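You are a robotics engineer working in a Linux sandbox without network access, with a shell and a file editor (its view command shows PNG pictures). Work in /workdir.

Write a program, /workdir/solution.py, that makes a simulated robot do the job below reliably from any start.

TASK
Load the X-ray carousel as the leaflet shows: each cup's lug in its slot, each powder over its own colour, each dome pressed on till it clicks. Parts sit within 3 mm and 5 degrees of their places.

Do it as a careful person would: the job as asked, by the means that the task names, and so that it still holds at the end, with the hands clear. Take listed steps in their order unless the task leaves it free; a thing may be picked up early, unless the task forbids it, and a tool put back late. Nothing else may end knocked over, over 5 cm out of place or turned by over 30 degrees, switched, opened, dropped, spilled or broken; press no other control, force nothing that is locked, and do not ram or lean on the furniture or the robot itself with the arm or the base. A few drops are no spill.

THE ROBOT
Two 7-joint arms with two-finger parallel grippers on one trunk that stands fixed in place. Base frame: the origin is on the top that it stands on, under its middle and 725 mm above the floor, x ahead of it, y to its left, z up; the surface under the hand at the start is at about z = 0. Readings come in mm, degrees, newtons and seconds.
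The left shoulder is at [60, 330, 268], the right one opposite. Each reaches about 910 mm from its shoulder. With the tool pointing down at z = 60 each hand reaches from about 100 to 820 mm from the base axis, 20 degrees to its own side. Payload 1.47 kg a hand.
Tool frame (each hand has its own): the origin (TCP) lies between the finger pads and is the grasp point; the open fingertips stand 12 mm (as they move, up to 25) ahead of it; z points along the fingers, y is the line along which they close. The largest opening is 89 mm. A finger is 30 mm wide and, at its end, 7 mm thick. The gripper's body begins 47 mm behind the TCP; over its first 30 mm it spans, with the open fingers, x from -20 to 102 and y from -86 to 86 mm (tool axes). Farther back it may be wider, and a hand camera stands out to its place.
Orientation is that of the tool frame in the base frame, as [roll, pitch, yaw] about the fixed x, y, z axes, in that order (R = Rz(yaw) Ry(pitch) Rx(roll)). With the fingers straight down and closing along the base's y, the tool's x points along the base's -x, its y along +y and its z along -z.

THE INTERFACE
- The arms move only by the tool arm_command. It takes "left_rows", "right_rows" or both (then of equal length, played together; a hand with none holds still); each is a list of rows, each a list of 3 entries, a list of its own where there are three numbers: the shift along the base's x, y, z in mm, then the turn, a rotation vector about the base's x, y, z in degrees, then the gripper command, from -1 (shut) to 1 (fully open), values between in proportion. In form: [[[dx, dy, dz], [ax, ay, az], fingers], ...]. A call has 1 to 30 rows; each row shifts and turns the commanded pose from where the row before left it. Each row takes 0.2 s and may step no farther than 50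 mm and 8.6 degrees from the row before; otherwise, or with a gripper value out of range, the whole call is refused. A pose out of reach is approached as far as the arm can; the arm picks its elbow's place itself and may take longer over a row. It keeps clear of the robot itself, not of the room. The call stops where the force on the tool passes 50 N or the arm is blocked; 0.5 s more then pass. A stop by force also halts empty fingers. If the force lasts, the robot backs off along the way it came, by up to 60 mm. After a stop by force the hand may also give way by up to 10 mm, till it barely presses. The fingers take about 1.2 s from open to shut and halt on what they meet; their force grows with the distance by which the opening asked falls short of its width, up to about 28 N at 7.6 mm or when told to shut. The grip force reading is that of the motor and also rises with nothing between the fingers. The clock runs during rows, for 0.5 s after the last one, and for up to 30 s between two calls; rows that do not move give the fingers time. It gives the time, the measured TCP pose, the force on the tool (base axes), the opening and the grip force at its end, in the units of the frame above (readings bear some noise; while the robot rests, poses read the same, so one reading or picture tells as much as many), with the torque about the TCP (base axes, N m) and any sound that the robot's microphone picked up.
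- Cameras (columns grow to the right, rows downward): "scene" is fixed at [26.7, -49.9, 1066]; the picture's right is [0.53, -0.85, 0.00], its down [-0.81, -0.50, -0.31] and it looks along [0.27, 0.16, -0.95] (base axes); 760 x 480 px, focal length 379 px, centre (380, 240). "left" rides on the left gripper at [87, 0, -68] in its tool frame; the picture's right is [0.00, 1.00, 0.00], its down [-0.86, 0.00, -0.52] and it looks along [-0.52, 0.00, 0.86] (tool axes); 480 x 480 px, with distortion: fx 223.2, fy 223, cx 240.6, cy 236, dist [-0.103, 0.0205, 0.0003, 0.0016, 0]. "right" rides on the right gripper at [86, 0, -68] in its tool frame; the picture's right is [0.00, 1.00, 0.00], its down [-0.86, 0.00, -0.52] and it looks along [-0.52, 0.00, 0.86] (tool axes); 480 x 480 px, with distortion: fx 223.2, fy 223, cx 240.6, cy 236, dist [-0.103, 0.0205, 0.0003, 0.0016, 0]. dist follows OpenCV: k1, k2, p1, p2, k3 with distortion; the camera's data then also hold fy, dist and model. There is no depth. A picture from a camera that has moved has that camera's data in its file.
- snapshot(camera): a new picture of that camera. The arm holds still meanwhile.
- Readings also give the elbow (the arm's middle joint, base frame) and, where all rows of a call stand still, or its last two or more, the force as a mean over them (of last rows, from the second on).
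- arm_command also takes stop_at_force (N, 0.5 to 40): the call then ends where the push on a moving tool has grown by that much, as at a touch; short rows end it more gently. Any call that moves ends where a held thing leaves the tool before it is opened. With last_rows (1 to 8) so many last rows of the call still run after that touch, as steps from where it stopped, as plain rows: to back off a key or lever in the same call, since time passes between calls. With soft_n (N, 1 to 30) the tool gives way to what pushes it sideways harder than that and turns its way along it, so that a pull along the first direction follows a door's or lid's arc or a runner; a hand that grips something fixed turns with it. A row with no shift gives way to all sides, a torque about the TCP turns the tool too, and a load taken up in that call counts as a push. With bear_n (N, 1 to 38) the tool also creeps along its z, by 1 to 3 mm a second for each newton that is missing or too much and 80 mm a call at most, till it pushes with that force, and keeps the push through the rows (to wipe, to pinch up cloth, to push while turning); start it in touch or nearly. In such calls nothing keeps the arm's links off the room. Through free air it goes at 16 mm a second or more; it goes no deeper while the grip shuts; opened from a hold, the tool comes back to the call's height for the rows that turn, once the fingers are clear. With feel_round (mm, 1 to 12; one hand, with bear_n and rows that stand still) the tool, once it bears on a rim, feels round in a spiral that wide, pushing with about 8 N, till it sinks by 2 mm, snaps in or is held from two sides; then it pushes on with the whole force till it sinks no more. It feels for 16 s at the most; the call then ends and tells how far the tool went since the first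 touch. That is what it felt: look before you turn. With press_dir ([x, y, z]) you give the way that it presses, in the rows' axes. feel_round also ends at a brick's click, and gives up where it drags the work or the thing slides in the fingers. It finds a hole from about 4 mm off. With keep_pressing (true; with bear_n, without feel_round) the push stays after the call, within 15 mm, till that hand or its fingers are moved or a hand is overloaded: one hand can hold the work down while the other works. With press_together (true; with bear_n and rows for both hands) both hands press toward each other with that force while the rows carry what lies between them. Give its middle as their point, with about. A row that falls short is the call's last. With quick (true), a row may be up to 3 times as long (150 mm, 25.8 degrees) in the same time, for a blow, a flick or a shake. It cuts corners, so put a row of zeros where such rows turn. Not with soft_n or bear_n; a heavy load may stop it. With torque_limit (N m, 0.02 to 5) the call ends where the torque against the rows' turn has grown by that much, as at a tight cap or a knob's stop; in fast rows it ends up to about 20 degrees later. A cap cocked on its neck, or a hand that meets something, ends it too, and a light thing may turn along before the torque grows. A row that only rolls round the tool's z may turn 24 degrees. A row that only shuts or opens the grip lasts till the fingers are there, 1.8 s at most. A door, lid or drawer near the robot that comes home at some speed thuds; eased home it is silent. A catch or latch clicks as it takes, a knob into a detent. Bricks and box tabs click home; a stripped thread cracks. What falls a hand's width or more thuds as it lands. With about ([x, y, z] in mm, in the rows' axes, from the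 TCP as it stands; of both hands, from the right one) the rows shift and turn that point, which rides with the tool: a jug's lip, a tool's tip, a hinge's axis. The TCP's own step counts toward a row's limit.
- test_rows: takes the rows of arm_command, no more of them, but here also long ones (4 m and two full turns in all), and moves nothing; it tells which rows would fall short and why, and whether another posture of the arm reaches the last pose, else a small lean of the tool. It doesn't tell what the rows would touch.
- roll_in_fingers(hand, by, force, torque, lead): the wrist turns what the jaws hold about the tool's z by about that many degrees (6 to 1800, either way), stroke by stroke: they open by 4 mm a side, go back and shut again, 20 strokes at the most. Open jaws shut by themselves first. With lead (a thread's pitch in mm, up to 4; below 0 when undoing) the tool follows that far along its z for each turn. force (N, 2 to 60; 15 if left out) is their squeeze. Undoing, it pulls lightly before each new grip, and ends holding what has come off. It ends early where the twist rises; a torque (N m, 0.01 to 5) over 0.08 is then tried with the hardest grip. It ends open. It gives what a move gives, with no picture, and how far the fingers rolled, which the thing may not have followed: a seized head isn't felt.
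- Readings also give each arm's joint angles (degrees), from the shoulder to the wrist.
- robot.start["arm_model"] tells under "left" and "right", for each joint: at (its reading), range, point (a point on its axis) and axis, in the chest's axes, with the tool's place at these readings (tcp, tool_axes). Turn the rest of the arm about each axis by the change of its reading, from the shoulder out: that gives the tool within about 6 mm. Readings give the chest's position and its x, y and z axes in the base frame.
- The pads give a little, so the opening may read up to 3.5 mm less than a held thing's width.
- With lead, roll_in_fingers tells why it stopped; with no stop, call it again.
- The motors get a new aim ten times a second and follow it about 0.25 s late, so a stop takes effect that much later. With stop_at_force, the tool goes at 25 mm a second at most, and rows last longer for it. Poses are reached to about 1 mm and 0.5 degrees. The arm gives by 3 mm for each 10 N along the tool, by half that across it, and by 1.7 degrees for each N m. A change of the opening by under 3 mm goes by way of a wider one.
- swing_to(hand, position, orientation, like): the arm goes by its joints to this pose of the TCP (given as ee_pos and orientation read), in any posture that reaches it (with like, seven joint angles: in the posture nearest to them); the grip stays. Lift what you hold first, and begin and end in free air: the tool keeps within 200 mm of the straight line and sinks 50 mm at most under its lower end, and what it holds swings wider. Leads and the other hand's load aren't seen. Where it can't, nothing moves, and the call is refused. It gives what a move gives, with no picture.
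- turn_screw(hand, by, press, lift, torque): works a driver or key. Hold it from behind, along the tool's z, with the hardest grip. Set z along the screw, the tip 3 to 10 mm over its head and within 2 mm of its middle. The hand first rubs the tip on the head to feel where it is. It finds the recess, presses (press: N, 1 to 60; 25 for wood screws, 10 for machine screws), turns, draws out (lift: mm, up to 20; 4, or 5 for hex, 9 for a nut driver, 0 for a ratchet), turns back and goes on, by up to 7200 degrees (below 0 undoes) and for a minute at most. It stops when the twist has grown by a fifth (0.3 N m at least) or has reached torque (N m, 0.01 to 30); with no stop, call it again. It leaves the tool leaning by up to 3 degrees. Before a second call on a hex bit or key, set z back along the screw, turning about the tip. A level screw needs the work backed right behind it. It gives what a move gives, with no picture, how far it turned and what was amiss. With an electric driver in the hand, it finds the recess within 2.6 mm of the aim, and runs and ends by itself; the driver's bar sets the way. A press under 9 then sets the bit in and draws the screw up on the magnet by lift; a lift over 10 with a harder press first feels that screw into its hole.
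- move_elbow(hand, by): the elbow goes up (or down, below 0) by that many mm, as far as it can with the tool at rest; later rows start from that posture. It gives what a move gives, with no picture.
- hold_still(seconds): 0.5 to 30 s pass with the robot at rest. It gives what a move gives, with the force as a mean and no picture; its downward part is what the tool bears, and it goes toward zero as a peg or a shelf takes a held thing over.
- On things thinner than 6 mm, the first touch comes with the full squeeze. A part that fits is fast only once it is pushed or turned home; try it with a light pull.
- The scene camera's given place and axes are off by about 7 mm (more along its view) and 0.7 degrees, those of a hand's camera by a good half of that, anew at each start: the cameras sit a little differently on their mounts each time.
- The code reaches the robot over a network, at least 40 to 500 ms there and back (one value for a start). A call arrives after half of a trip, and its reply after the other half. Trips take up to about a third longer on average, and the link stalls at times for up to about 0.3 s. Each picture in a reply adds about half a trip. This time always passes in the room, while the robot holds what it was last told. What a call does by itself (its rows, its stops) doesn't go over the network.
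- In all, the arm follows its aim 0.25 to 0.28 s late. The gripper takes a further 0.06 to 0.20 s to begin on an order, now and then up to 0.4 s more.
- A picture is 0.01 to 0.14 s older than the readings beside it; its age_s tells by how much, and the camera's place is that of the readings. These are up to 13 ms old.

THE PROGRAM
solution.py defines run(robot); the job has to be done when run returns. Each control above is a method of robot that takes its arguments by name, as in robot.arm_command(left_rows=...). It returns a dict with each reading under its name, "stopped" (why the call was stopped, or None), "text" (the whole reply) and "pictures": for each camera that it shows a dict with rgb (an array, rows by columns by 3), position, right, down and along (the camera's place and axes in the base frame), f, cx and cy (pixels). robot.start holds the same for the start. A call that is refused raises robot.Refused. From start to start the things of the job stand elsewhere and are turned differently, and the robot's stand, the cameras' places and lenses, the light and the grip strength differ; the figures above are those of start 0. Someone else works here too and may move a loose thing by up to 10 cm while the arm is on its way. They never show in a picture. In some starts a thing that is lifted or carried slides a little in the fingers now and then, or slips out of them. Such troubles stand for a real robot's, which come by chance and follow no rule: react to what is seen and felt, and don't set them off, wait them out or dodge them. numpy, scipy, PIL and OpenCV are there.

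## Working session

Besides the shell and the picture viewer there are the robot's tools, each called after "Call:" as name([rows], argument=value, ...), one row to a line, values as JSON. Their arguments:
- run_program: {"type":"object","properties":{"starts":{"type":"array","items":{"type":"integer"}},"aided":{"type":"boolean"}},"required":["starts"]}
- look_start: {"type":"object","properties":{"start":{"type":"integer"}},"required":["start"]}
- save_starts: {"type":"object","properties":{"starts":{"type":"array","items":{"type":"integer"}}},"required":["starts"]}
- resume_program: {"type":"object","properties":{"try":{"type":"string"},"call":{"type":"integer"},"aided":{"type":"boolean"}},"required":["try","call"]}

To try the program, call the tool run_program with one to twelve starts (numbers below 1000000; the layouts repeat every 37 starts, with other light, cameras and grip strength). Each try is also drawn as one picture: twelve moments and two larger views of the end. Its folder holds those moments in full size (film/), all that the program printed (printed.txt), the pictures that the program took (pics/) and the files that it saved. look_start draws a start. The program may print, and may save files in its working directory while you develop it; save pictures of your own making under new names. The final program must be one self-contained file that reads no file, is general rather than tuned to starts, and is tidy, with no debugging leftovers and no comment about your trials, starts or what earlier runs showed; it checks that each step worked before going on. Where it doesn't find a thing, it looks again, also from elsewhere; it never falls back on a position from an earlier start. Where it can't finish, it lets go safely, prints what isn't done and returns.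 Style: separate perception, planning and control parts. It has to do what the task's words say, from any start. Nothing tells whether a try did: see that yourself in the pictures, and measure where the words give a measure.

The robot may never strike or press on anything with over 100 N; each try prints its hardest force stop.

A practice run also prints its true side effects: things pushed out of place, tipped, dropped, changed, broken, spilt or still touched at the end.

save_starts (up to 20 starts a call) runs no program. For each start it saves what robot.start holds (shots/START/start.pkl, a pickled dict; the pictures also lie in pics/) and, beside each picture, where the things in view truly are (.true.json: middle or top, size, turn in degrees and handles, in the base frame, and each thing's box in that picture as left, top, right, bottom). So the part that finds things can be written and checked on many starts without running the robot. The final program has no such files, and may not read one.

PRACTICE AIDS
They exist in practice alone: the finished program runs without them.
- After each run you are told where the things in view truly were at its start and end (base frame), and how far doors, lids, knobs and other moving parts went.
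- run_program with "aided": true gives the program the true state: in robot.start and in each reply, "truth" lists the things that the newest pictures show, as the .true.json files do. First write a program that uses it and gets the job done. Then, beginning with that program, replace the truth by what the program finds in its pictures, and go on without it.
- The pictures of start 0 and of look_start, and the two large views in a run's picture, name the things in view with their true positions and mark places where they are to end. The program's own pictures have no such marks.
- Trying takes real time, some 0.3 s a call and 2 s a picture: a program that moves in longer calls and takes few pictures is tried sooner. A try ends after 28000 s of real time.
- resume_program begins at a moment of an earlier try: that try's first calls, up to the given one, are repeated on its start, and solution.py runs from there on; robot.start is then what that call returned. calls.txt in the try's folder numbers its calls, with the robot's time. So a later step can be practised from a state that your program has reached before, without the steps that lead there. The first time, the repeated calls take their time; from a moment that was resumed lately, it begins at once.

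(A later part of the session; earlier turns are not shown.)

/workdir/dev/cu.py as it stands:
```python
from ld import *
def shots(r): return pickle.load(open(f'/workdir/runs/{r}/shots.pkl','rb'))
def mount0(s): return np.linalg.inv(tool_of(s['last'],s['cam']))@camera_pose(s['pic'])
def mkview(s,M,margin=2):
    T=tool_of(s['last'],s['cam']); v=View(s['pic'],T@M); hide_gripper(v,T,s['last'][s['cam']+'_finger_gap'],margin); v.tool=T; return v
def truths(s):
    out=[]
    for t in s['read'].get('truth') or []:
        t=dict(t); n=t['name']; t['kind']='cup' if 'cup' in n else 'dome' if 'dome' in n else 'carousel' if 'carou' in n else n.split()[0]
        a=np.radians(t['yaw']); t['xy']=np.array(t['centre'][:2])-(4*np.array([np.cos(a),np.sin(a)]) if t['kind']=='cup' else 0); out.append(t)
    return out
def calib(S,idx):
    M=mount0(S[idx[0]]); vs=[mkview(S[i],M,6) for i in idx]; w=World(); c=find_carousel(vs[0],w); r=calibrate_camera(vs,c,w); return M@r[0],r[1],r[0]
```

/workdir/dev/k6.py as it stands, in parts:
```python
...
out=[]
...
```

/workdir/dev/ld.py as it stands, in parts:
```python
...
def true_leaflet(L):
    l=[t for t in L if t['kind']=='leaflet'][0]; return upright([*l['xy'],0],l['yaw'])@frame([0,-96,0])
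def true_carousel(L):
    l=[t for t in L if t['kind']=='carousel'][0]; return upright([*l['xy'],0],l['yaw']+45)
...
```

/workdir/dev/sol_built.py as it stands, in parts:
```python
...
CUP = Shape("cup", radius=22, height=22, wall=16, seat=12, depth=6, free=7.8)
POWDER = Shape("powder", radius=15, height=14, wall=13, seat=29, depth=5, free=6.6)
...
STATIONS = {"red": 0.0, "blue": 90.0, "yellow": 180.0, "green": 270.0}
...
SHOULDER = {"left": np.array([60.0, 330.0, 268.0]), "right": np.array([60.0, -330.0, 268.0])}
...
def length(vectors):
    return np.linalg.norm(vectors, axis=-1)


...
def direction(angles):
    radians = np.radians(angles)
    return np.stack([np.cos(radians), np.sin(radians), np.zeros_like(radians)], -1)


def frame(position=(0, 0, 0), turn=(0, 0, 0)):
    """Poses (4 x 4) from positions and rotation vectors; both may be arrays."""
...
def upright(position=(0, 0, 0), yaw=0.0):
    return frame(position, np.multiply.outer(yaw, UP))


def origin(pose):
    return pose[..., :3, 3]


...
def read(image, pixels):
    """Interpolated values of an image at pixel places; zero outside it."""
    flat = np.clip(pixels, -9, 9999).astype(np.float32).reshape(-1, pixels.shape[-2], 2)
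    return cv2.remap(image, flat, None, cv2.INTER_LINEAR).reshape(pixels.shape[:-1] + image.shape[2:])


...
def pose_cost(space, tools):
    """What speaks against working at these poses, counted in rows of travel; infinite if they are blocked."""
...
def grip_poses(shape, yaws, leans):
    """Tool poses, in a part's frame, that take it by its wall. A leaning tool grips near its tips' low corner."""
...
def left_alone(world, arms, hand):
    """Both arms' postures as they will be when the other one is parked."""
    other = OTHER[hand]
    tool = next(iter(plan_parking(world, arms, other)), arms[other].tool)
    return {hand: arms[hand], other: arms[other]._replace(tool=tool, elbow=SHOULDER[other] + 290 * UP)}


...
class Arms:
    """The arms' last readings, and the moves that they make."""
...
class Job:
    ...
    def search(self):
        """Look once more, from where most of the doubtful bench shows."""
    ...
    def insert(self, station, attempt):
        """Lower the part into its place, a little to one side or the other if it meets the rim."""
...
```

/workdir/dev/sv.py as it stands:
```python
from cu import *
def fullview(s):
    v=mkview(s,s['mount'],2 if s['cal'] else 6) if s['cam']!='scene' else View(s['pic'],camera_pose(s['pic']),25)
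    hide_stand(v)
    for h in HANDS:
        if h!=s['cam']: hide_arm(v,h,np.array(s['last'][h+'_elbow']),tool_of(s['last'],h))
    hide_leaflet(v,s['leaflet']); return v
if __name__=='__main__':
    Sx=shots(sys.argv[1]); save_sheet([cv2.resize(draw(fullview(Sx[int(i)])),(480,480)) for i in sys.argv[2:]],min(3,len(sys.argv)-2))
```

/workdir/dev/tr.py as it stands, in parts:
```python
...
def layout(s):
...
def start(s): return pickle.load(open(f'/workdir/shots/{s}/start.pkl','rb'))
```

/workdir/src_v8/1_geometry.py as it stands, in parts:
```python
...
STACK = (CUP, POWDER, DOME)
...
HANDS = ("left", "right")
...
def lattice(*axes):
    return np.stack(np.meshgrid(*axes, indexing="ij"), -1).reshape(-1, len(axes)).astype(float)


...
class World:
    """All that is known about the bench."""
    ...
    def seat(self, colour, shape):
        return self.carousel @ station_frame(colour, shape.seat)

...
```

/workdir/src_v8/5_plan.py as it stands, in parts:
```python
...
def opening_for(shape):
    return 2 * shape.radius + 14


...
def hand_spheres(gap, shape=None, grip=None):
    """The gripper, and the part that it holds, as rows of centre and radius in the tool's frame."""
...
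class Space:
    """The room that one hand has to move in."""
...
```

```bash
cd /workdir; grep -v "^   #" runs/045_start440/log.txt | cut -c1-210 | head -70; grep -c TEST runs/045_start440/log.txt; cat src/6_choose.py | sed -n 1,110p
```

```text
  survey -> [506.4  87.4   0. ] yaw -86.5 tilt 0.0d[235,292]e17s9 gp[400,103]e16s7 bp[398,196]e18s6 c[242,547]e16s7L c[419,499]e16s6L c[385,286]e18s5L d[197,449]e16s5 c[303,376]e16s7L d[360,-161]e17s8 rp[382,24
reach_for =========== left cup [242.2 547.4   0. ] yaw 82.6 tilt 0.0 real 26 | d[235,292]e17s9 gp[400,103]e16s7 bp[398,196]e18s6 c[242,547]e16s7L c[419,499]e16s6L c[385,286]e18s5L d[197,449]e16s5 c[303,376]e16s
calibrate left
SETBACK in calibrate the views of the carousel do not agree
recover left
reach_for =========== left cup [303.  375.6   0. ] yaw -48.4 tilt 0.0 real 69 | d[235,292]e17s9 gp[408,103]e13s9 bp[407,209]e14s9 c[242,547]e16s7L c[419,499]e16s6L c[385,286]e18s5L d[197,449]e16s5 c[303,376]e16
calibrate left
  calibrate -> [ 77.9  -2.3 -62.7] [176.7 172.6   0. ] yaw -38.0 tilt 0.0
  reach_for -> red cost 11 [310.  377.9   0. ] yaw -47.4 tilt 0.0 tool [254.6  10.9  31.3 -48.3  -0. ] | TRUE sample cup err [-0.3 -0.   0. ] yaw -48.0 tilt 0
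  pick -> [0.42, 0.0, 31.9] pitch -0.1 spin 10.9
  check_grip -> True [0.42, -0.0, 31.9] pitch -0.1 spin 11.0| TRUE sample cup err [ 0.  -0.3  0.1] yaw -37.0 tilt 0
insert red (0,) carousel [176.8 172.3   0. ] yaw -38.0 tilt 0.0
  touch_down -> off [ 0.1 -0.2  5.3]
  insert -> True
leave left
reach_for =========== left cup [424.7 496.9   0. ] yaw 3.8 tilt 0.0 real 126 | d[243,295]e3s9 gp[408,103]e13s9 bp[407,209]e14s9 c[242,547]e16s7L c[425,497]e2s6L c[390,289]e1s5L d[205,449]e3s7 d[360,-161]e17s9 r
calibrate left
  calibrate -> [ 77.9  -2.3 -62.7] [176.6 172.2   0. ] yaw -38.5 tilt 0.0
  reach_for -> green cost 30 [424.3 497.7   0. ] yaw 3.6 tilt 0.0 tool [401.1  24.7  31.3 -31.1  -0. ] | TRUE sample cup err [-0.7 -0.   0. ] yaw 4.0 tilt 0
  pick -> [-0.64, 0.0, 31.9] pitch 0.1 spin -11.5
  check_grip -> True [-0.64, 0.0, 31.9] pitch 0.1 spin -11.1| TRUE sample cup err [-0.4 -0.  -0.4] yaw -129.0 tilt 0
insert green (0,) carousel [176.4 171.7   0. ] yaw -38.6 tilt 0.0
  touch_down -> off [-0.2  0.   4.5]
  insert -> True
leave left
reach_for =========== left cup [390.5 288.8   0. ] yaw 155.3 tilt 0.0 real 159 | d[243,295]e3s9 gp[408,103]e13s9 bp[407,209]e14s9 c[252,546]e4s7L c[390,289]e1s5L d[205,449]e3s7 d[360,-161]e17s9 rp[383,26]e6s9 d
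calibrate left
  calibrate -> [ 77.9  -2.3 -62.7] [176. 172.   0.] yaw -39.0 tilt 0.0
  reach_for -> blue cost 60 [390.1 289.1   0. ] yaw 155.2 tilt 0.0 tool [332.8  -7.1  32.7 112.4   6. ] | TRUE sample cup err [ 0.5 -0.2  0. ] yaw 155.0 tilt 0
  pick -> [3.21, 0.0, 32.14] pitch -6.0 spin -49.8
  check_grip -> True [3.21, 0.0, 32.14] pitch -6.0 spin -49.7| TRUE sample cup err [-0.4  0.7  0.4] yaw 52.0 tilt 0
insert blue (0,) carousel [176.1 172.    0. ] yaw -38.9 tilt 0.0
  touch_down -> off [0.  0.3 5.1]
  insert -> True
leave left
reach_for =========== left cup [251.5 546.2   0. ] yaw 83.8 tilt 0.0 real 203 | d[243,296]e1s9 gp[401,108]e5s9 bp[400,202]e2s9 c[252,546]e4s7L d[205,449]e3s7 d[360,-161]e17s9 rp[383,47]e8s9 d[414,-66]e16s8 yp[2
calibrate left
  calibrate -> [ 77.9  -2.3 -62.7] [176.6 172.1   0. ] yaw -39.0 tilt 0.0
  reach_for -> RELAY cost 122 [250.5 546.3   0. ] yaw 81.6 tilt 0.0 tool [288.2  48.6  31.3 -37.1  -0. ] | TRUE sample cup err [0.  0.3 0. ] yaw 82.0 tilt 0
  pick -> [0.04, 0.0, 32.5] pitch 0.0 spin -67.7
rest left
  check_grip -> True [0.04, 0.0, 32.5] pitch 0.0 spin -67.7| TRUE sample cup err [-0.5  0.8  0.1] yaw 78.0 tilt 0
  touch_down -> off [0.8 0.4 2.2]
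reach_for =========== left cup [275.9 525.3   0. ] yaw 75.1 tilt 0.0 real 232 | d[243,296]e1s9 gp[401,108]e5s9 bp[400,202]e2s9 d[205,449]e3s7 d[360,-161]e17s9 rp[383,47]e8s9 d[414,-66]e16s8 yp[244,-39]e13s8 c[2
calibrate left
  calibrate -> [ 77.9  -2.3 -62.7] [176.6 172.1   0. ] yaw -39.0 tilt 0.0
  reach_for -> RELAY cost 242 [275.7 524.9   0. ] yaw 77.3 tilt 0.0 tool [290.8  42.1  31.3 -34.8  -0. ] | TRUE sample cup err [-0.4 -0.1  0. ] yaw 78.0 tilt 0
  pick -> [0.62, -0.0, 31.0] pitch -0.1 spin -68.9
rest left
  check_grip -> True [0.62, -0.0, 31.0] pitch -0.1 spin -68.8| TRUE sample cup err [-0.3  0.1 -0.3] yaw 76.0 tilt 0
  touch_down -> off [ 0.5 -0.   2.1]
reach_for =========== left cup [275.6 524.9   0. ] yaw 75.0 tilt 0.0 real 254 | d[243,296]e1s9 gp[401,108]e5s9 bp[400,202]e2s9 d[205,449]e3s7 d[360,-161]e17s9 rp[383,47]e8s9 d[414,-66]e16s8 yp[244,-39]e13s8 c[2
calibrate left
  calibrate -> [ 77.9  -2.3 -62.7] [176.6 172.1   0. ] yaw -39.0 tilt 0.0
  reach_for -> RELAY cost 362 [275.3 524.7   0. ] yaw 75.8 tilt 0.0 tool [290.3  42.1  31.3 -36.3  -0. ] | TRUE sample cup err [-0.7 -0.5  0. ] yaw 76.0 tilt 0
  pick -> [-0.63, -0.0, 30.8] pitch 0.0 spin -67.9
rest left
  check_grip -> True [-0.63, -0.0, 30.8] pitch 0.0 spin -69.0| TRUE sample cup err [0.2 0.1 0.3] yaw 77.0 tilt 0
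  touch_down -> off [-0.2 -0.1  1.8]
reach_for =========== left cup [274.7 524.9  -0. ] yaw 74.9 tilt 0.0 real 275 | d[243,296]e1s9 gp[401,108]e5s9 bp[400,202]e2s9 d[205,449]e3s7 d[360,-161]e17s9 rp[383,47]e8s9 d[414,-66]e16s8 yp[244,-39]e13s8 c[2
calibrate left
  calibrate -> [ 77.9  -2.3 -62.7] [176.6 172.1   0. ] yaw -39.0 tilt 0.0
  reach_for -> RELAY cost 483 [274.6 525.    0. ] yaw 75.6 tilt 0.0 tool [289.9  42.3  31.3 -36.7  -0. ] | TRUE sample cup err [-0.5 -0.2  0. ] yaw 76.0 tilt 0
  pick -> [-0.34, 0.0, 30.8] pitch -0.0 spin -68.6
rest left
  check_grip -> True [-0.34, 0.0, 30.8] pitch -0.0 spin -69.6| TRUE sample cup err [-0.6  0.7  0.6] yaw 77.0 tilt 0
  touch_down -> off [0.4 0.5 1.9]
reach_for =========== left cup [275.4 525.5  -0. ] yaw 74.8 tilt 0.0 real 296 | d[243,296]e1s9 gp[401,108]e5s9 bp[400,202]e2s9 d[205,449]e3s7 d[360,-161]e17s9 rp[383,47]e8s9 d[414,-66]e16s8 yp[244,-39]e13s8 c[2
calibrate left
  calibrate -> [ 77.9  -2.3 -62.7] [176.6 172.1   0. ] yaw -39.0 tilt 0.0
0
# ---- Choosing grasps, places and viewpoints -----------------------------------------------

class Grasp(NamedTuple):
    """A way to pick up a part and seat it. Without a station, the part has to be set down somewhere handier."""
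    cost: float
    hand: str
    part: Part
    tool: np.ndarray
    station: str = ""
    seating: np.ndarray = None
    footing: np.ndarray = None      # for a tipped part: the bench, in the tool's frame, as it is set down


def likeness(tools, other):
    """How much (up to 1) these tool poses are like another, by the place of a mark on the wrist's side."""
    mark = frame([30, 0, -WRIST_BACK])
    return np.exp(-(length(origin(tools @ mark) - origin(other @ mark)) / 30) ** 2)


def pose_cost(space, tools):
    """What speaks against working at these poses, counted in rows of travel; infinite if they are blocked."""
    room = reach_slack(space.hand, tools).min(-1)
    reached = room > 1
    room[reached] = np.min([space.clearance(backed_off(tools[reached], share * HOVER), floor=-99)
                            for share in (0, 0.3, 0.6, 1)], 0)
    radius, _, _, swivel, lean = to_polar(space.hand, tools).T
    apart = length((origin(backed_off(tools, WRIST_BACK)) - SHOULDER[OTHER[space.hand]])[:, :2])
    mishaps = sum(likeness(tools, other) for other in space.mishaps)
    cost = 2 * np.maximum(10 - room, 0) + np.maximum(radius - 520, 0) / 12 + np.maximum(300 - apart, 0) / 2 \
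        + (swivel / 70) ** 2 + 1.5 * np.abs(lean) + 60 * np.maximum(mishaps - 1, 0)
    return np.where(room > 1, cost, np.inf)


def grip_poses(shape, yaws, leans):
    """Tool poses, in a part's frame, that take it by its wall. A leaning tool grips near its tips' low corner."""
    off_centre = np.clip(leans / 2, -7, 7)
    lowest = np.where((np.abs(leans) <= MAX_SEATING_LEAN) | (shape is CUP), shape.free, DOME.free)
    height = lowest + (FINGER_HALF_WIDTH - np.abs(off_centre)) * np.abs(np.sin(np.radians(leans)))
    to_tcp = np.stack(np.broadcast_arrays(-off_centre, 0, -fingertip(2 * shape.radius)), -1)
    return tool_pose(np.multiply.outer(height, UP), yaws, leans) @ frame(to_tcp)


def righting_holds(part):
    """Tool poses that take a tipped powder across its width, and the footing that goes with each.

    The tool sets the powder down at another lean, so that it comes from its head to its edge, or from that to its foot.
    """
    if tilt_of(part.pose) > 135:
        ways, off_centre, depth = lattice(np.arange(0, 360, 10), [-48], [36]), 7.8, -0.7
    else:
        ways, off_centre, depth = [[0, 0, -48], [0, 12, -36], [0, 24, -24], [180, -12, 36], [180, -24, 24]], 0, 3
    yaws, first_leans, last_leans = np.transpose(ways)
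    middle = origin(part.pose @ frame(POWDER.height / 2 * UP))
    to_tcp = frame([off_centre, 0, depth - fingertip(2 * POWDER.radius)])
    return (tool_pose(middle, heading(part.pose[:3, 2]) + yaws, first_leans) @ to_tcp,
            np.linalg.inv(tool_pose(POWDER.radius * UP, 0, last_leans) @ to_tcp))


def hand_grasps(world, arms, hand, shape, parts):
    """The grasps by which one hand can lift these parts, each with every station that it can then serve."""
    yaws, leans = lattice(np.arange(-180, 180, 10), np.arange(-36, 37, 6)).T
    holds, spheres = grip_poses(shape, yaws, leans), hand_spheres(opening_for(shape))
    lug_angles = np.abs(yaws) * (shape is CUP)
    seatable = (np.abs(leans) <= MAX_SEATING_LEAN) & (lug_angles <= MAX_LUG_ANGLE)
    same_grip = np.eye(seatable.sum()) if shape is CUP else leans[seatable, None] == leans[seatable]
    seatings = {}
    for station in world.stations_for(shape):
        seats = world.seat(station, shape) @ holds[seatable]
        cost = pose_cost(Space(world, arms, hand, spheres, station), seats) + (lug_angles[seatable] / 18) ** 2
        seatings[station] = seats, np.where(same_grip, cost, np.inf)
    for part in parts:
        tools, footings = righting_holds(part) if part.tipped else (part.pose @ holds, [None] * len(holds))
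        polar = to_polar(hand, tools)
        picking = pose_cost(Space(world, arms, hand, spheres, part), tools) \
            + row_count(to_polar(hand, arms[hand].tool), polar)
        relaying = picking + RELAY_COST * (1 + part.relays * part.standing)
        yield from (Grasp(cost, hand, part, tool, footing=footing)
                    for cost, tool, footing in zip(relaying, tools, footings))
        for station in world.stations_for(shape, part.colour) if part.standing else ():
            seats, seating = seatings[station]
            costs = picking[seatable, None] + row_count(polar[seatable, None], to_polar(hand, seats)) + seating
            yield from (Grasp(row.min(), hand, part, tool, station, seats[row.argmin()])
                        for row, tool in zip(costs, tools[seatable]))


def plan_grasps(world, arms, hands, shape, parts):
    """The possible grasps of these parts, the best first.

    A part that lies on something goes before all others. Doubtful parts, and any hand but the first, cost extra.
    """
    def rank(grasp):
        return grasp.cost + 30 * (grasp.hand != hands[0]) + 150 * max(0.45 - grasp.part.score, 0) \
            + 70 * (grasp.part.failures[grasp.hand] + 5 * refuted[grasp.part]) + 2 * RELAY_COST * grasp.part.standing

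    refuted = {part: world.refutations(part) for part in parts}
    grasps = [grasp for hand in hands
              for grasp in hand_grasps(world, left_alone(world, arms, hand), hand, shape, parts)]
    return sorted((grasp for grasp in grasps if np.isfinite(grasp.cost)), key=rank)


def left_alone(world, arms, hand):
    """Both arms' postures as they will be when the other one is parked."""
    other = OTHER[hand]
    tool = next(iter(plan_parking(world, arms, other)), arms[other].tool)
    return {hand: arms[hand], other: arms[other]._replace(tool=tool, elbow=SHOULDER[other] + 290 * UP)}


def cheapest_first(poses, costs):
    return [poses[index] for index in np.argsort(costs) if np.isfinite(costs[index])]
```

View /workdir/runs/045_start440/film.png

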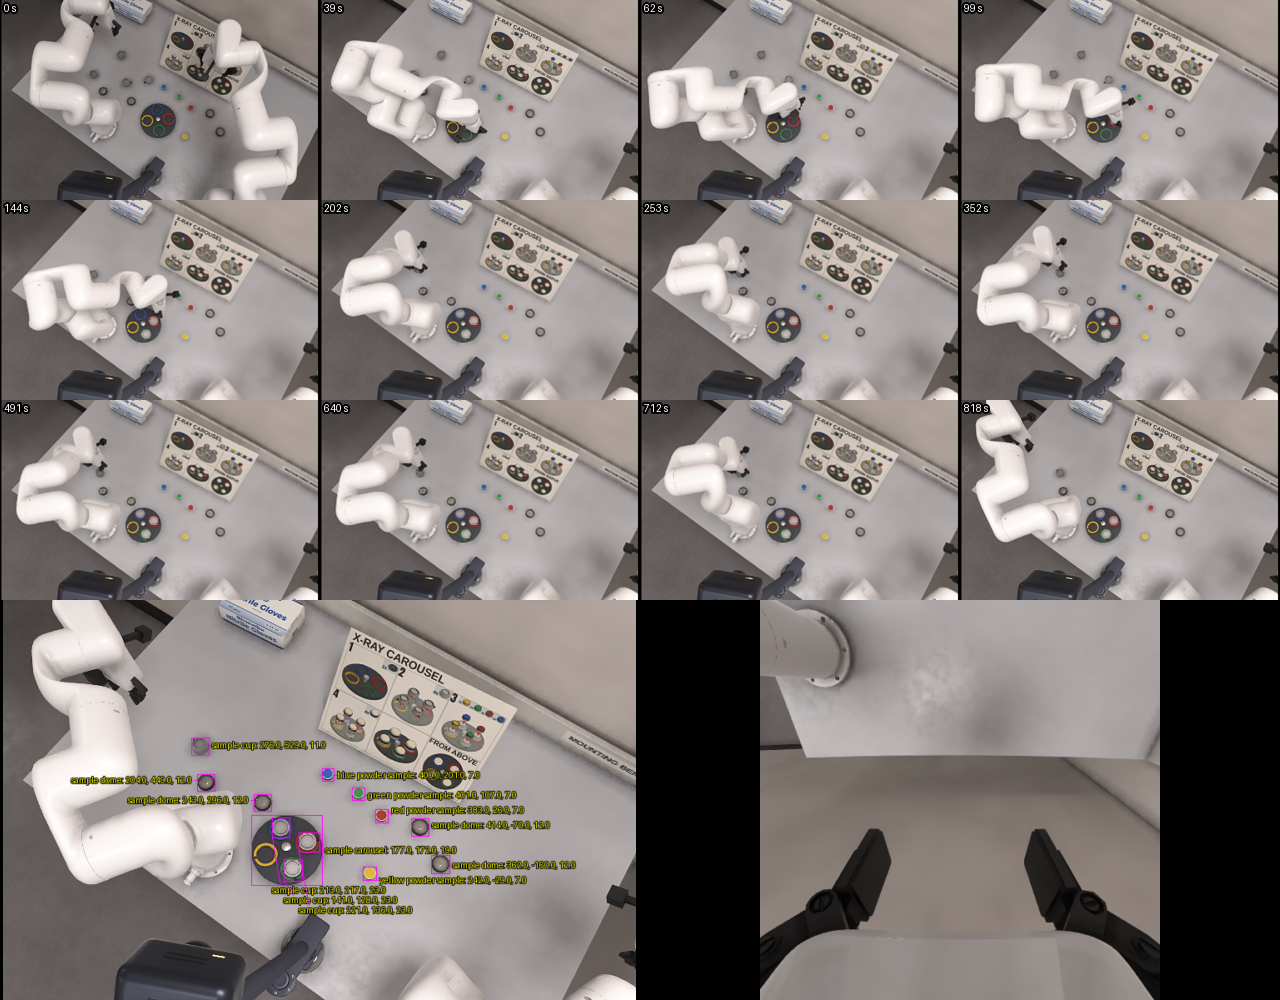

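```bash
cd /workdir; sed -n 110,175p src/6_choose.py; sed -n 1,175p src/5_plan.py
```

```text
def plan_seating(world, arms, hand, station, shape, grip):
    """Tool poses that put the held part in its place, the best first."""
    turns = upright(yaw=np.zeros(1) if shape is CUP else np.arange(0, 360, 10.0))
    seats = world.seat(station, shape) @ turns @ np.linalg.inv(grip)
    space = Space(world, arms, hand, hand_spheres(opening_for(shape)), station)
    return cheapest_first(seats, pose_cost(space, seats)
                          + row_count(to_polar(hand, arms[hand].tool), to_polar(hand, seats)))


def plan_feeling(goal, attempt):
    """Tool poses at which to try a part on its seat: the goal, then to each side, wider with each attempt."""
    sides = direction(yaw_of(goal) + 45 * attempt + np.array([20, 200, 110, 290]))
    return [goal, *frame((0.8 + 0.35 * attempt) * sides) @ goal]


def plan_resting(world, arms, hand, shape, grip):
    """Tool poses that stand the held part on open bench, handy for an arm that reaches the carousel."""
    def distance(point):
        return length((BENCH_CELLS - point)[:, :2])

    bench = cv2.convexHull(np.float32([*world.places, *SHOULDER.values(), origin(world.carousel)])[:, :2].copy())
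    on_bench = np.array([cv2.pointPolygonTest(bench, cell[:2], False) >= 0 for cell in BENCH_CELLS])
    room = np.min([distance(origin(world.carousel)) - PLATE_RADIUS, distance(MAST[0]) - 130,
                   (origin(world.leaflet) - BENCH_CELLS) @ world.leaflet[:3, 1] - 50,
                   *(distance(origin(part.pose)) - part.shape.radius - part.error for part in world.parts)], 0)
    loader = min(HANDS, key=lambda name: length(origin(world.carousel) - SHOULDER[name]))
    costs = distance(origin(arms[hand].tool)) / 36 + distance(origin(world.carousel)) / 72 \
        + np.maximum(np.abs(distance(SHOULDER[loader]) - 430) - 170, 0) + np.maximum(75 - room, 0)
    spots = cheapest_first(BENCH_CELLS, np.where(on_bench & (room > 45), costs, np.inf))[:25]
    tools = (upright(np.reshape(spots, (-1, 1, 3)), np.arange(0, 360, 15.0)) @ np.linalg.inv(grip)).reshape(-1, 4, 4)
    space = Space(world, arms, hand, hand_spheres(opening_for(shape)))
    return cheapest_first(tools, pose_cost(space, tools) + np.arange(len(tools)) / 60
                          + row_count(to_polar(hand, arms[hand].tool), to_polar(hand, tools)))


def free_poses(world, arms, hand, polar):
    """Those of these polar poses that are well clear of everything, and the rows to each."""
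    tools = from_polar(hand, polar)
    free = Space(world, arms, hand, hand_spheres(arms[hand].gap)).clearance(tools, CLUTTER_TOP) > 2 * PATH_MARGIN
    return tools[free], row_count(to_polar(hand, arms[hand].tool), polar[free])


def plan_parking(world, arms, hand):
    """Poses in which an idle arm is out of the other's way, the best first."""
    outward = np.sign(SHOULDER[hand][1])
    tools, rows = free_poses(world, arms, hand, lattice(
        [260, 320], outward * np.arange(-60, 61, 10), [300, 360], np.arange(-120, 121, 30), [0]))
    busiest = (SHOULDER[OTHER[hand]] + origin(world.leaflet)) / 2
    return cheapest_first(tools, rows - length((origin(tools) - busiest)[:, :2]) / 8)


def plan_glance(hand, tool):
    """Another viewpoint that is safe while nothing is known of the room: a little higher, and turned on the spot."""
    polar = to_polar(hand, tool)
    return from_polar(hand, polar + [0, 0, 15, -np.copysign(50, polar[3]), 0])


def foresee(world, view, tool, tools):
    """The views that a hand camera, now at tool, would have from other tool poses."""
    for pose in tools @ np.linalg.inv(tool) @ view.pose:
        moved = copy(view)
        moved.pose = pose
        hide_stand(moved)
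        hide_leaflet(moved, world.leaflet)
# ======================================================================================
# Planning
# ======================================================================================

HOVER = 80.0            # how far the hand stands back from a part to look at it
PATH_MARGIN = 8.0
MAX_SWIVEL = 155.0      # of the hand camera, from pointing away from the shoulder
MAX_LUG_ANGLE = 60.0    # between a held cup's lug and the hand camera, which has to see it
MAX_SEATING_LEAN = 24.0
RELAY_COST = 120.0      # of setting a part down on the way, in rows of travel


def tool_pose(position, yaw, lean=0.0):
    """The tool with its fingers down, its camera toward yaw, and its body leaning to the camera's side."""
    return upright(position, yaw) @ frame(turn=[180, 0, 0]) @ frame(turn=np.multiply.outer(lean, [0, -1, 0]))


def backed_off(tools, distance):
    return tools @ frame([0, 0, -distance])


def line(start, goal, step):
    """Tool poses, one a row and at most step apart, on the straight way to the goal."""
    count = int(max(length(origin(goal) - origin(start)) / step, length(turn_between(start, goal)) / 6)) + 1
    return between(start, goal, np.linspace(0, 1, count + 1)[1:])


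def to_polar(hand, tools):
    """Tool poses as radius, azimuth and height about the shoulder, the camera's swivel, and the lean."""
    offset = origin(tools) - SHOULDER[hand]
    azimuth = heading(offset)
    return np.stack([length(offset[..., :2]), azimuth, origin(tools)[..., 2],
                     wrap(heading(tools[..., :3, 1]) + 90 - azimuth),
                     -np.degrees(np.arcsin(tools[..., 2, 0]))], -1)


def from_polar(hand, polar):
    radius, azimuth, z, swivel, lean = np.moveaxis(polar, -1, 0)
    position = SHOULDER[hand] * [1, 1, 0] + radius[..., None] * direction(azimuth) + z[..., None] * UP
    return tool_pose(position, azimuth + swivel, lean)


def row_count(start, end):
    """How many rows it takes at an easy pace from one polar pose to another."""
    radius, azimuth, z, swivel, lean = np.moveaxis(end - start, -1, 0)
    arc = np.maximum(start[..., 0], end[..., 0]) * np.radians(azimuth)
    return np.hypot(np.sqrt(radius ** 2 + arc ** 2 + z ** 2) / 36, np.hypot(azimuth + swivel, lean) / 8)


def opening_for(shape):
    return 2 * shape.radius + 14


def carry_height(shape):
    """The least height of a carried part's foot that clears the carousel as it is then loaded."""
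    return max(shape.seat + shape.height, KNOB_TOP) + 10


def hand_spheres(gap, shape=None, grip=None):
    """The gripper, and the part that it holds, as rows of centre and radius in the tool's frame."""
    tip, half = fingertip(gap), gap / 2
    finger = np.array([[x, half + 3.5, tip - 3.5, 3.5] for x in (-11.5, -4, 4, 11.5)]
                      + [[x, half + 5, tip - 19, 7] for x in (-8, 8)]
                      + [[0, half + 10, tip - 42, 15], [0, half + 22, tip - 65, 17],
                         [0, half + 28, tip - 85, 17], [0, 28, -90, 42]])
    body = [[0, 0, -130, 52], [0, 0, -190, 52], [0, 0, -255, 55],
            [92, 0, -78, 22], [62, 0, -105, 14], [-60, 0, -115, 16]]
    load = np.c_[apply(grip, circle(shape.radius - 4, 7, 45.0)), np.full(8, 7)] if shape else np.empty((0, 4))
    return np.vstack([finger, finger * [1, -1, 1, 1], body, load])


def rod_distance(points, start, end):
    along = np.clip((points - start) @ (end - start) / length(end - start) ** 2, 0, 1)
    return length(points - start - along[..., None] * (end - start))


def solid_distance(excess):
    """Distance to a box or post from how far a point lies beyond its faces; below zero inside."""
    return length(np.maximum(excess, 0)) + np.minimum(excess.max(-1), 0)


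class Space:
    """The room that one hand has to move in."""

    def __init__(self, world, arms, hand, spheres, without=None):
        self.hand, self.spheres = hand, spheres
        self.mishaps = [tool for side, tool in world.mishaps if side == hand]
        self.leaflet, self.leaflet_error = world.leaflet, world.leaflet_error
        self.posts = np.array([[*place[:2], radius, top] for place, radius, top in standing_things(world, without)])
        self.fences = room_fences(world)
        other = arms[OTHER[hand]]
        wrist, palm, camera = apply(other.tool, np.array([[0, 0, -WRIST_BACK], [0, 0, -40], [92, 0, -78]]))
        self.rods = [(*MAST, 25), (SHOULDER[OTHER[hand]], other.elbow, 95), (other.elbow, wrist, 90),
                     (wrist, palm, 85), (palm, camera, 35)]

    def slack(self, tools, floor=0.0):
        """For each tool pose, the distance to each obstacle and to each limit of the arm."""
        centres = apply(tools, self.spheres[:, :3])
        z = centres[..., 2:]
        beside = length(centres[..., None, :2] - self.posts[:, :2]) - self.posts[:, 2]
        across, back, _ = np.moveaxis((centres - origin(self.leaflet)) @ self.leaflet[:3, :3], -1, 0)
        _, depth, height = leaflet_point(0, LEAFLET_LENGTH)
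        sheet = np.stack([np.abs(across) - LEAFLET_HALF_WIDTH, np.maximum(
            z[..., 0] - height, (z[..., 0] * depth - back * height) / LEAFLET_LENGTH)], -1)
        plate = np.maximum(MAST_PLATE[0] - centres, centres - MAST_PLATE[1])
        walls = [np.maximum((limits - centres @ normals.T).min(-1), z[..., 0] - top)
                 for normals, limits, top in self.fences]
        distances = np.concatenate([
            z - floor, solid_distance(np.stack([beside, z - self.posts[:, 3]], -1)),
            np.stack([solid_distance(sheet) - self.leaflet_error, solid_distance(plate) - 4, *walls,
                      *(rod_distance(centres, start, end) - radius for start, end, radius in self.rods)], -1)], -1)
        return np.concatenate([(distances - self.spheres[:, 3:]).min(-2), self.elbow_room(tools)[..., None],
                               reach_slack(self.hand, tools)], -1)

    def elbow_room(self, tools):
        normals, limits, _ = self.fences[0]
        return (limits - elbow_place(self.hand, tools) @ normals.T).min(-1) - ELBOW_RADIUS

    def clearance(self, tools, floor=0.0):
        return self.slack(tools, floor).min(-1)

    def over_things(self, polar):
        """Whether a part carried at these polar poses hangs over something."""
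        places = SHOULDER[self.hand] + polar[..., :1] * direction(polar[..., 1])
        return np.any([np.hypot(places[..., 0] - x, places[..., 1] - y) < radius + CUP.radius + 8
                       for x, y, radius, _ in self.posts], 0)


def standing_things(world, without):
    """Place, radius and height of all round things, but for one part or station."""
    yield MAST[0], MAST_FOOT_RADIUS + 3, MAST_FOOT_TOP
    for shoulder in SHOULDER.values():
        yield shoulder, FLANGE_RADIUS + 3, FLANGE_TOP + 3
        yield shoulder, 58, 340
    for part in world.parts:
        if part is not without and part.error < 10 and part.score > 0.35:
            yield origin(part.pose), part.shape.radius, origin(part.pose)[2] + part.shape.height
            if part.lug_seen:
                yield apply(part.pose, np.array([[LUG_END - 4, 0, 0]]))[0], 5, origin(part.pose)[2] + LUG_TOP
    if world.carousel is not None:
        yield origin(world.carousel), PLATE_RADIUS, PLATE_TOP
        yield origin(world.carousel), KNOB_RADIUS, KNOB_TOP
        for colour in STATIONS:
            if colour != without:
                centre = origin(world.seat(colour, CUP))
                yield centre, RING_OUTER, RING_TOP
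                yield centre, CUP.radius, world.stack_top(colour)


def room_fences(world):
    """Normals, limits and heights of fences inside which no wall or furnishing can be.

    The bench runs about along the leaflet. Walls can only lie beyond the leaflet, the robot and the
    parts; low things such as boxes may stand nearer, along the back.
    """
    def fence(angles, supports, top):
        normals = direction(yaw_of(world.leaflet) + np.array(angles, float))
        return normals, np.max([point @ normals.T + room for points, room in supports for point in points], 0), top

    def corners(half_width, back):
        return apply(world.leaflet, lattice([-half_width, half_width], [back], [0]))

    walls = [(corners(LEAFLET_HALF_WIDTH, 190), 10), (corners(680, -200), 0),
             (SHOULDER.values(), 220), (world.places, 160)]
    boxes = [(corners(LEAFLET_HALF_WIDTH, 50), 0), (corners(680, -200), 0), (world.places, 60)]
    return [fence([-20, 0, 20, 70, 80, 90, 100, 110, 160, 180, 200], walls, 2000),
            fence([70, 80, 90, 100, 110], boxes, 68)]


def arm_span(hand, tools):
    """The level way that the arm points at these tool poses, and the span from its shoulder to its forearm's end."""
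    axis = tools[..., :3, 2]
    wrist = origin(tools) - WRIST_BACK * axis - SHOULDER[hand]
    outward = unit(wrist * [1, 1, 0])
    return outward, wrist - WRIST_OFFSET * unit(outward - axis * (outward * axis).sum(-1, keepdims=True))
```

```bash
cd /workdir; sed -n 176,200p src/5_plan.py; sed -n 1,16p src/1_geometry.py; grep -n "class World" -A32 src/*.py | cut -d- -f3- ; cd dev; cat > se1.py <<'E'
from sv import *
s=shots('045_start440')[-1]
w=World(); w.carousel=s['carousel']; w.loaded=s['loaded']; w.leaflet=s['leaflet']; w.places=[np.array(p,float) for p in ([251,550,0],[362,-160,0],[429,498,0])]
class R: start=s['last']
arms=Arms(R)
yaws,leans=lattice(np.arange(-180,180,10),np.arange(-36,37,6)).T
for shape in STACK:
  for hand in HANDS:
    a=left_alone(w,arms,hand); sp=Space(w,a,hand,hand_spheres(opening_for(shape)),'yellow')
    c=pose_cost(sp,w.seat('yellow',shape)@grip_poses(shape,yaws,leans)).reshape(36,13)
    print(shape.name,hand,[(int(y),int(r.min()),int(-36+6*r.argmin())) for y,r in zip(np.arange(-180,180,10),c) if np.isfinite(r.min())])
E
python3 se1.py
```

```text
def elbow_place(hand, tools):
    """Where, in plan, the raised elbow is at these tool poses."""
    outward, span = arm_span(hand, tools)
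    bend = (UPPER_ARM ** 2 + length(span) ** 2 - FOREARM ** 2) / (2 * UPPER_ARM * length(span))
    rise = np.arctan2(span[..., 2], (span * outward).sum(-1)) + np.arccos(bend.clip(-1, 1))
    return SHOULDER[hand] + UPPER_ARM * np.cos(rise)[..., None] * outward


def reach_slack(hand, tools):
    """How far the arm is from being too stretched, too folded, too near a column or too twisted at these poses."""
    def spacing(points, side):
        return length((points - SHOULDER[side])[..., :2])

    knuckles, wrist = apply(tools, lattice([0], [-40, 40], [-60])), origin(backed_off(tools, WRIST_BACK))
    outward, span = arm_span(hand, tools)
    swivels = wrap(heading(tools[..., :3, 1]) + 90 - heading(outward)), to_polar(hand, tools)[..., 3]
    return np.stack([UPPER_ARM + FOREARM - 14 - length(span),
                     spacing(wrist, hand) - 207, spacing(wrist, OTHER[hand]) - 195,
                     *(spacing(knuckles, side).min(-1) - 132 for side in HANDS),
                     np.maximum(MAX_SWIVEL - np.abs(swivels).max(0), -1)], -1)


def plan_path(space, posture, goal, rng, laden=False):
"""Load the X-ray carousel in the leaflet's order: four cups, four powders, four domes.

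The file has five parts: geometry (sizes and frames), perception (pictures to poses),
planning (poses to grasps and paths), control (paths to robot calls) and the job.
Lengths are in mm, angles in degrees and forces in newtons.
"""
from collections import Counter
from contextlib import contextmanager, suppress
from copy import copy
from dataclasses import dataclass, field
from functools import partial
from typing import NamedTuple

import cv2
import numpy as np
from scipy.ndimage import gaussian_filter1d, maximum_filter
src/1_geometry.py:196:class World:
    """All that is known about the bench."""
    leaflet: np.ndarray = None
    leaflet_error: float = 14.0
    carousel: np.ndarray = None
    parts: list = field(default_factory=list)
    places: list = field(default_factory=list)      # where parts have stood: open bench for certain
    blanks: list = field(default_factory=list)      # where a part was expected, but a close look showed none
    mishaps: list = field(default_factory=list)     # hands and tool poses with which a step has failed
    traces: dict = field(default_factory=dict)      # where each colour was last seen on the bench
    loaded: dict = field(default_factory=lambda: dict.fromkeys(STATIONS, 0))
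    doubt: np.ndarray = field(default_factory=lambda: np.ones(len(BENCH_CELLS)))    # may a part hide here

    def seat(self, colour, shape):
        return self.carousel @ station_frame(colour, shape.seat)

    def stack_top(self, colour):
        return max([RING_TOP] + [shape.seat + shape.height for shape in STACK[:self.loaded[colour]]])

    def stations_for(self, shape, colour=""):
        """The stations that take such a part next."""
        return [station for station, count in self.loaded.items()
                if count == STACK.index(shape) and colour in ("", station)]

    def station_capped_by(self, part):
        """The station, if any, on whose cup a loose dome sits squarely."""
        return next((station for station in self.stations_for(DOME) if part.shape is DOME and tilt_of(part.pose) < 11
                     and length(origin(part.pose) - origin(self.seat(station, DOME))) < 3), None)

    def regain(self, part, pose):
        """Enter a lost part that has been found at this pose."""
        part.pose, part.lug_seen, part.score, part.error = pose, False, 0.5, 2.0
        if station := self.station_capped_by(part):
cup left [(-180, 27, 18), (-170, 29, 18), (-160, 36, 24), (-150, 38, 24), (-140, 52, 30), (-130, 69, 36), (-80, 65, -30), (-70, 57, -24), (40, 63, -30), (50, 71, -36), (100, 63, 30), (110, 54, 24), (120, 40, 18), (130, 30, 18), (140, 27, 18), (150, 27, 18), (160, 27, 18), (170, 27, 18)]
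cup right [(-180, 64, 30), (-170, 66, 30), (-160, 67, 36), (-150, 71, 36), (-140, 81, 36), (-130, 99, 36), (-80, 93, -36), (-70, 92, -24), (-60, 83, -24), (-50, 71, -24), (-40, 61, -30), (-30, 56, -36), (-20, 56, -36), (-10, 56, -36), (0, 58, -36), (10, 62, -36), (20, 66, -36), (30, 71, -36), (40, 82, -36), (50, 100, -36), (150, 72, 36), (160, 59, 36), (170, 63, 30)]
powder left [(-180, 27, 18), (-170, 28, 18), (-160, 36, 24), (-150, 37, 24), (-140, 51, 30), (-130, 68, 36), (-80, 62, -30), (40, 63, -30), (50, 70, -36), (100, 52, 30), (110, 38, 24), (120, 36, 24), (130, 29, 18), (140, 27, 18), (150, 27, 18), (160, 27, 18), (170, 27, 18)]
powder right [(-180, 60, 36), (-170, 63, 36), (-160, 66, 36), (-150, 71, 36), (-140, 77, 36), (-130, 97, 36), (-80, 75, -36), (-70, 69, -36), (-60, 64, -36), (-50, 60, -36), (-40, 57, -36), (-30, 56, -36), (-20, 55, -36), (-10, 56, -36), (0, 58, -36), (10, 61, -36), (20, 66, -36), (30, 71, -36), (40, 77, -36), (50, 99, -36), (150, 71, 36), (160, 59, 36), (170, 59, 36)]
dome left [(-180, 27, 18), (-170, 29, 18), (-160, 36, 24), (-150, 38, 24), (-140, 52, 30), (-130, 69, 36), (-80, 62, -30), (-70, 57, -24), (40, 63, -30), (50, 71, -36), (100, 54, 30), (110, 43, 24), (120, 36, 24), (130, 30, 18), (140, 27, 18), (150, 27, 18), (160, 27, 18), (170, 27, 18)]
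dome right [(-180, 61, 36), (-170, 63, 36), (-160, 67, 36), (-150, 71, 36), (-140, 77, 36), (-130, 99, 36), (-80, 85, -36), (-70, 77, -36), (-60, 68, -36), (-50, 60, -36), (-40, 58, -36), (-30, 56, -36), (-20, 56, -36), (-10, 56, -36), (0, 58, -36), (10, 62, -36), (20, 66, -36), (30, 71, -36), (40, 78, -36), (50, 100, -36), (150, 72, 36), (160, 59, 36), (170, 59, 36)]
```

```bash
cd /workdir; sed -n 17,110p src/1_geometry.py | grep -v "^$" | grep -n "[A-Z_]\{4,\}.* = " | cut -d: -f2-; grep -n "^[A-Z_, ]\{4,\} = " src/1_geometry.py | cut -d: -f2- | tail -32; cat dev/tr.py | head -20; ls shots | wc -l
```

```text
POWDER = Shape("powder", radius=15, height=14, wall=13, seat=29, depth=5, free=6.6)
DOME = Shape("dome", radius=22, height=25, wall=10, seat=28, depth=6, free=2.2)
STACK = (CUP, POWDER, DOME)
CLUTTER_TOP = 26.0      # no part on the bench stands higher
CLICK_TRAVEL = 1.0      # a dome sits this much higher on its cup before it clicks
LUG_END, LUG_HALF_WIDTH, LUG_TOP = 30.0, 3.0, 6.0
PLATE_RADIUS, PLATE_TOP, KNOB_RADIUS, KNOB_TOP = 88.0, 12.0, 11.0, 38.0
RING_CIRCLE, RING_INNER, RING_OUTER, RING_TOP = 53.0, 23.0, 29.0, 18.0
STATIONS = {"red": 0.0, "blue": 90.0, "yellow": 180.0, "green": 270.0}
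LEAFLET_HALF_WIDTH, LEAFLET_LENGTH, LEAFLET_SLOPE = 210.0, 298.0, 62.0
HANDS = ("left", "right")
OTHER = {"left": "right", "right": "left"}
SHOULDER = {"left": np.array([60.0, 330.0, 268.0]), "right": np.array([60.0, -330.0, 268.0])}
UPPER_ARM, FOREARM, ELBOW_RADIUS, WRIST_OFFSET, WRIST_BACK = 297.0, 352.0, 95.0, 76.0, 247.0
MAST = np.array([[0.0, 0.0, 115.0], [-200.0, 0.0, 850.0]])
MAST_PLATE = np.array([[-108.0, -30.0, 95.0], [82.0, 30.0, 120.0]])
MAST_FOOT_RADIUS, MAST_FOOT_TOP, FLANGE_RADIUS, FLANGE_TOP = 47.0, 95.0, 64.0, 12.0
FULL_GAP, FINGER_HALF_WIDTH = 89.0, 15.0
BENCH_CELLS = np.array([[x, y, 0.0] for x in range(-200, 926, 25) for y in range(-900, 901, 25)])
POWDER = Shape("powder", radius=15, height=14, wall=13, seat=29, depth=5, free=6.6)
DOME = Shape("dome", radius=22, height=25, wall=10, seat=28, depth=6, free=2.2)
STACK = (CUP, POWDER, DOME)
CLUTTER_TOP = 26.0      # no part on the bench stands higher
CLICK_TRAVEL = 1.0      # a dome sits this much higher on its cup before it clicks
LUG_END, LUG_HALF_WIDTH, LUG_TOP = 30.0, 3.0, 6.0
PLATE_RADIUS, PLATE_TOP, KNOB_RADIUS, KNOB_TOP = 88.0, 12.0, 11.0, 38.0
RING_CIRCLE, RING_INNER, RING_OUTER, RING_TOP = 53.0, 23.0, 29.0, 18.0
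STATIONS = {"red": 0.0, "blue": 90.0, "yellow": 180.0, "green": 270.0}
LEAFLET_HALF_WIDTH, LEAFLET_LENGTH, LEAFLET_SLOPE = 210.0, 298.0, 62.0
HANDS = ("left", "right")
OTHER = {"left": "right", "right": "left"}
SHOULDER = {"left": np.array([60.0, 330.0, 268.0]), "right": np.array([60.0, -330.0, 268.0])}
UPPER_ARM, FOREARM, ELBOW_RADIUS, WRIST_OFFSET, WRIST_BACK = 297.0, 352.0, 95.0, 76.0, 247.0
MAST = np.array([[0.0, 0.0, 115.0], [-200.0, 0.0, 850.0]])
MAST_PLATE = np.array([[-108.0, -30.0, 95.0], [82.0, 30.0, 120.0]])
MAST_FOOT_RADIUS, MAST_FOOT_TOP, FLANGE_RADIUS, FLANGE_TOP = 47.0, 95.0, 64.0, 12.0
FULL_GAP, FINGER_HALF_WIDTH = 89.0, 15.0
BENCH_CELLS = np.array([[x, y, 0.0] for x in range(-200, 926, 25) for y in range(-900, 901, 25)])
import json,os,pickle,numpy as np
def layout(s):
    T={}
    for q in sorted(int(d) for d in os.listdir('/workdir/shots')):
        if q%37==s%37:
            for c in ['scene','left','right']:
                for t in json.load(open(f'/workdir/shots/{q}/pics/000_{c}.true.json'))['things']: T[(t['name'],tuple(t['centre']))]=t
    out=[]
    for t in T.values():
        t=dict(t); n=t['name']; t['kind']='cup' if 'cup' in n else 'dome' if 'dome' in n else 'carousel' if 'carou' in n else n.split()[0]
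        a=np.radians(t['yaw']); t['xy']=np.array(t['centre'][:2])-(4*np.array([np.cos(a),np.sin(a)]) if t['kind']=='cup' else 0); out.append(t)
    return out
def start(s): return pickle.load(open(f'/workdir/shots/{s}/start.pkl','rb'))
40
```

```bash
cd /workdir/dev; cat > se2.py <<'E'
from sv import *
from collections import Counter
s=shots('045_start440')[-1]
class R: start=s['last']
arms=Arms(R); rng=np.random.default_rng(0)
yaws,leans=lattice(np.arange(-180,180,10),np.arange(-36,37,6)).T
C=Counter(); out=[]
for k in range(37):
    L=layout(k); w=World(); w.leaflet=true_leaflet(L); w.leaflet_error=7; c0=true_carousel(L)
    P=[np.r_[t['xy'],0] for t in L if t['kind'] not in('leaflet','carousel','box')]; w.places=P
    A={h:left_alone(w,arms,h) for h in HANDS}; n=0
    for _ in range(200):
        c=frame(rng.uniform(40,100)*direction(rng.uniform(0,360)))@c0@upright(yaw=rng.uniform(-15,15)); o=origin(c)
        if min(length(o-p) for p in P)<112 or min(length((o-q)[:2]) for q in SHOULDER.values())<156 or length(o)<140 or (origin(w.leaflet)-o)@w.leaflet[:3,1]<92: continue
        w.carousel=c; ok=np.ones(4,bool)
        for shape in (CUP,POWDER):
            w.loaded=dict.fromkeys(STATIONS,1+2*(shape is POWDER)*0+(shape is POWDER))
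            for st in STATIONS:
                f=np.any([np.isfinite(pose_cost(Space(w,A[h],h,hand_spheres(opening_for(shape)),st),w.seat(st,shape)@grip_poses(shape,yaws,leans))) for h in HANDS],0)
                lug=np.abs(yaws)*(shape is CUP)
                ok&=[(f&(lug<=60)&(abs(leans)<=24)).any(),(f&(abs(leans)<=24)).any(),(f&(abs(leans)<=30)).any(),f.any()]
        C[tuple(ok.astype(int).tolist())]+=1; n+=1
        if not ok[0]: out.append((k,o[:2].round().astype(int).tolist(),int(min(length((o-q)[:2]) for q in SHOULDER.values())),int((origin(w.leaflet)-o)@w.leaflet[:3,1]),int(ok.sum())))
        if n==6: break
print(C); print(out)
E
time python3 se2.py; cd ..; grep -h "calibrate ->" runs/0[2-4]*/log.txt | wc -l; python3 - <<'E'
import glob,re,sys,numpy as np
sys.path.insert(0,'/workdir/dev')
from tr import *
n=0
for f in sorted(glob.glob('/workdir/runs/0[1-9]*/log.txt')):
    m=re.findall(r'carousel \[(.*?)\] yaw',open(f).read())
    if not m: continue
    n+=1
    k=int(re.search(r'start(\d+)',f)[1]); c=[t for t in layout(k) if t['kind']=='carousel'][0]['xy']; e=np.array(m[-1].split(),float)[:2]
    if np.hypot(*(e-c))>15: print(k,k%37,c,e.round(),round(np.hypot(*(e-c))),round(min(np.hypot(*(e-[60,330])),np.hypot(*(e-[60,-330])))),end=' | ')
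print(n)
E
```

```text
Counter({(1, 1, 1, 1): 218, (0, 1, 1, 1): 4})
[(10, [197, 249], 159, 305, 3), (23, [172, -221], 156, 329, 3), (24, [192, 223], 170, 260, 3), (30, [216, 315], 156, 300, 3)]
1966
40 3 [ 269. -117.] [ 244. -101.] 30 294 | 127 16 [293. 131.] [227. 129.] 66 261 | 165 17 [196.  66.] [162.   2.] 72 343 | 166 18 [382. 176.] [442. 135.] 73 430 | 312 16 [293. 131.] [290. 188.] 57 270 | 306 10 [276. 217.] [353. 179.] 86 330 | 358 25 [315. 200.] [294. 248.] 52 248 | 361 28 [258. -57.] [165. -82.] 96 269 | 375 5 [346. 186.] [404. 263.] 97 351 | 407 0 [272. 173.] [184. 216.] 98 169 | 422 15 [315. 200.] [335. 152.] 52 328 | 424 17 [196.  66.] [239.  16.] 66 361 | 435 28 [258. -57.] [ 252. -117.] 60 287 | 440 33 [236. 125.] [176. 172.] 76 196 | 158
real	3m44.980s
user	3m14.556s
sys	0m29.974s
```

```bash
cd /workdir; grep -n "^def merge_parts" -A32 src/4_watch.py | cut -d- -f2-; grep -n "^CUP = " src/1_geometry.py; sed -n 228,246p src/1_geometry.py
```

```text
151:def merge_parts(world, view, found):
    """Enter the parts found in a view, and strike those that it plainly shows to be gone."""
    def apart(pair):
        return length(origin(pair[0].pose) - origin(pair[1].pose))

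    unmatched, new = list(world.parts), list(found)
    for old, seen in sorted(((old, seen) for old in world.parts for seen in found if str(old) == str(seen)), key=apart):
        if old in unmatched and seen in new and apart((old, seen)) < 22 + old.error + seen.error:
            unmatched.remove(old)
            new.remove(seen)
            moved = apart((old, seen)) > 1 + old.error + seen.error
            if old.lug_seen and not seen.lug_seen and not moved:
                seen.pose, seen.lug_seen = upright(origin(seen.pose), yaw_of(old.pose)), True
            if moved or seen.error < old.error + 1:
                old.pose, old.lug_seen, old.error = seen.pose, seen.lug_seen, seen.error
            elif seen.lug_seen and not old.lug_seen:
                old.pose, old.lug_seen = upright(origin(old.pose), yaw_of(seen.pose)), True
            old.score = max(old.score, seen.score)
    for old in unmatched:
        around = apply(old.pose, cylinder(old.shape.radius + 5, 0, old.shape.height))
        if not view.error and view.scale(origin(old.pose)) > 0.85 and view.shows_bench(around).all():
            world.strike(old)
    world.parts += new
    world.places += [origin(part.pose) for part in found if (part.score > 0.42 or part.lug_seen) and part.error < 30]


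def merge_traces(world, view):
    """Enter where a view shows the powders' colours on open bench."""
    for colour in STATIONS:
        for point in colour_patches(view, colour):
            off_carousel = length(point - origin(world.carousel)) > PLATE_RADIUS + 4 + view.error
            if off_carousel and bench_prior(world, point) > 0.3:
                world.traces[colour] = point
36:CUP = Shape("cup", radius=22, height=22, wall=16, seat=12, depth=6, free=7.8)
        if station := self.station_capped_by(part):
            part.pose = raised(self.seat(station, DOME), CLICK_TRAVEL)
        self.parts.append(part)

    def strike(self, part):
        """Forget a part that is not where it was seen."""
        self.parts.remove(part)
        self.blanks.append(origin(part.pose))
        self.suspect(origin(part.pose))

    def refutations(self, part):
        """How often a close look has shown nothing just where this part seems, from afar, to stand."""
        return sum(length(origin(part.pose) - place) < 10 < part.error for place in self.blanks)

    def suspect(self, point):
        """Note that a part probably lies near this point."""
        self.doubt += 20 * np.exp(-(length((BENCH_CELLS - point)[:, :2]) / 90) ** 2)
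```

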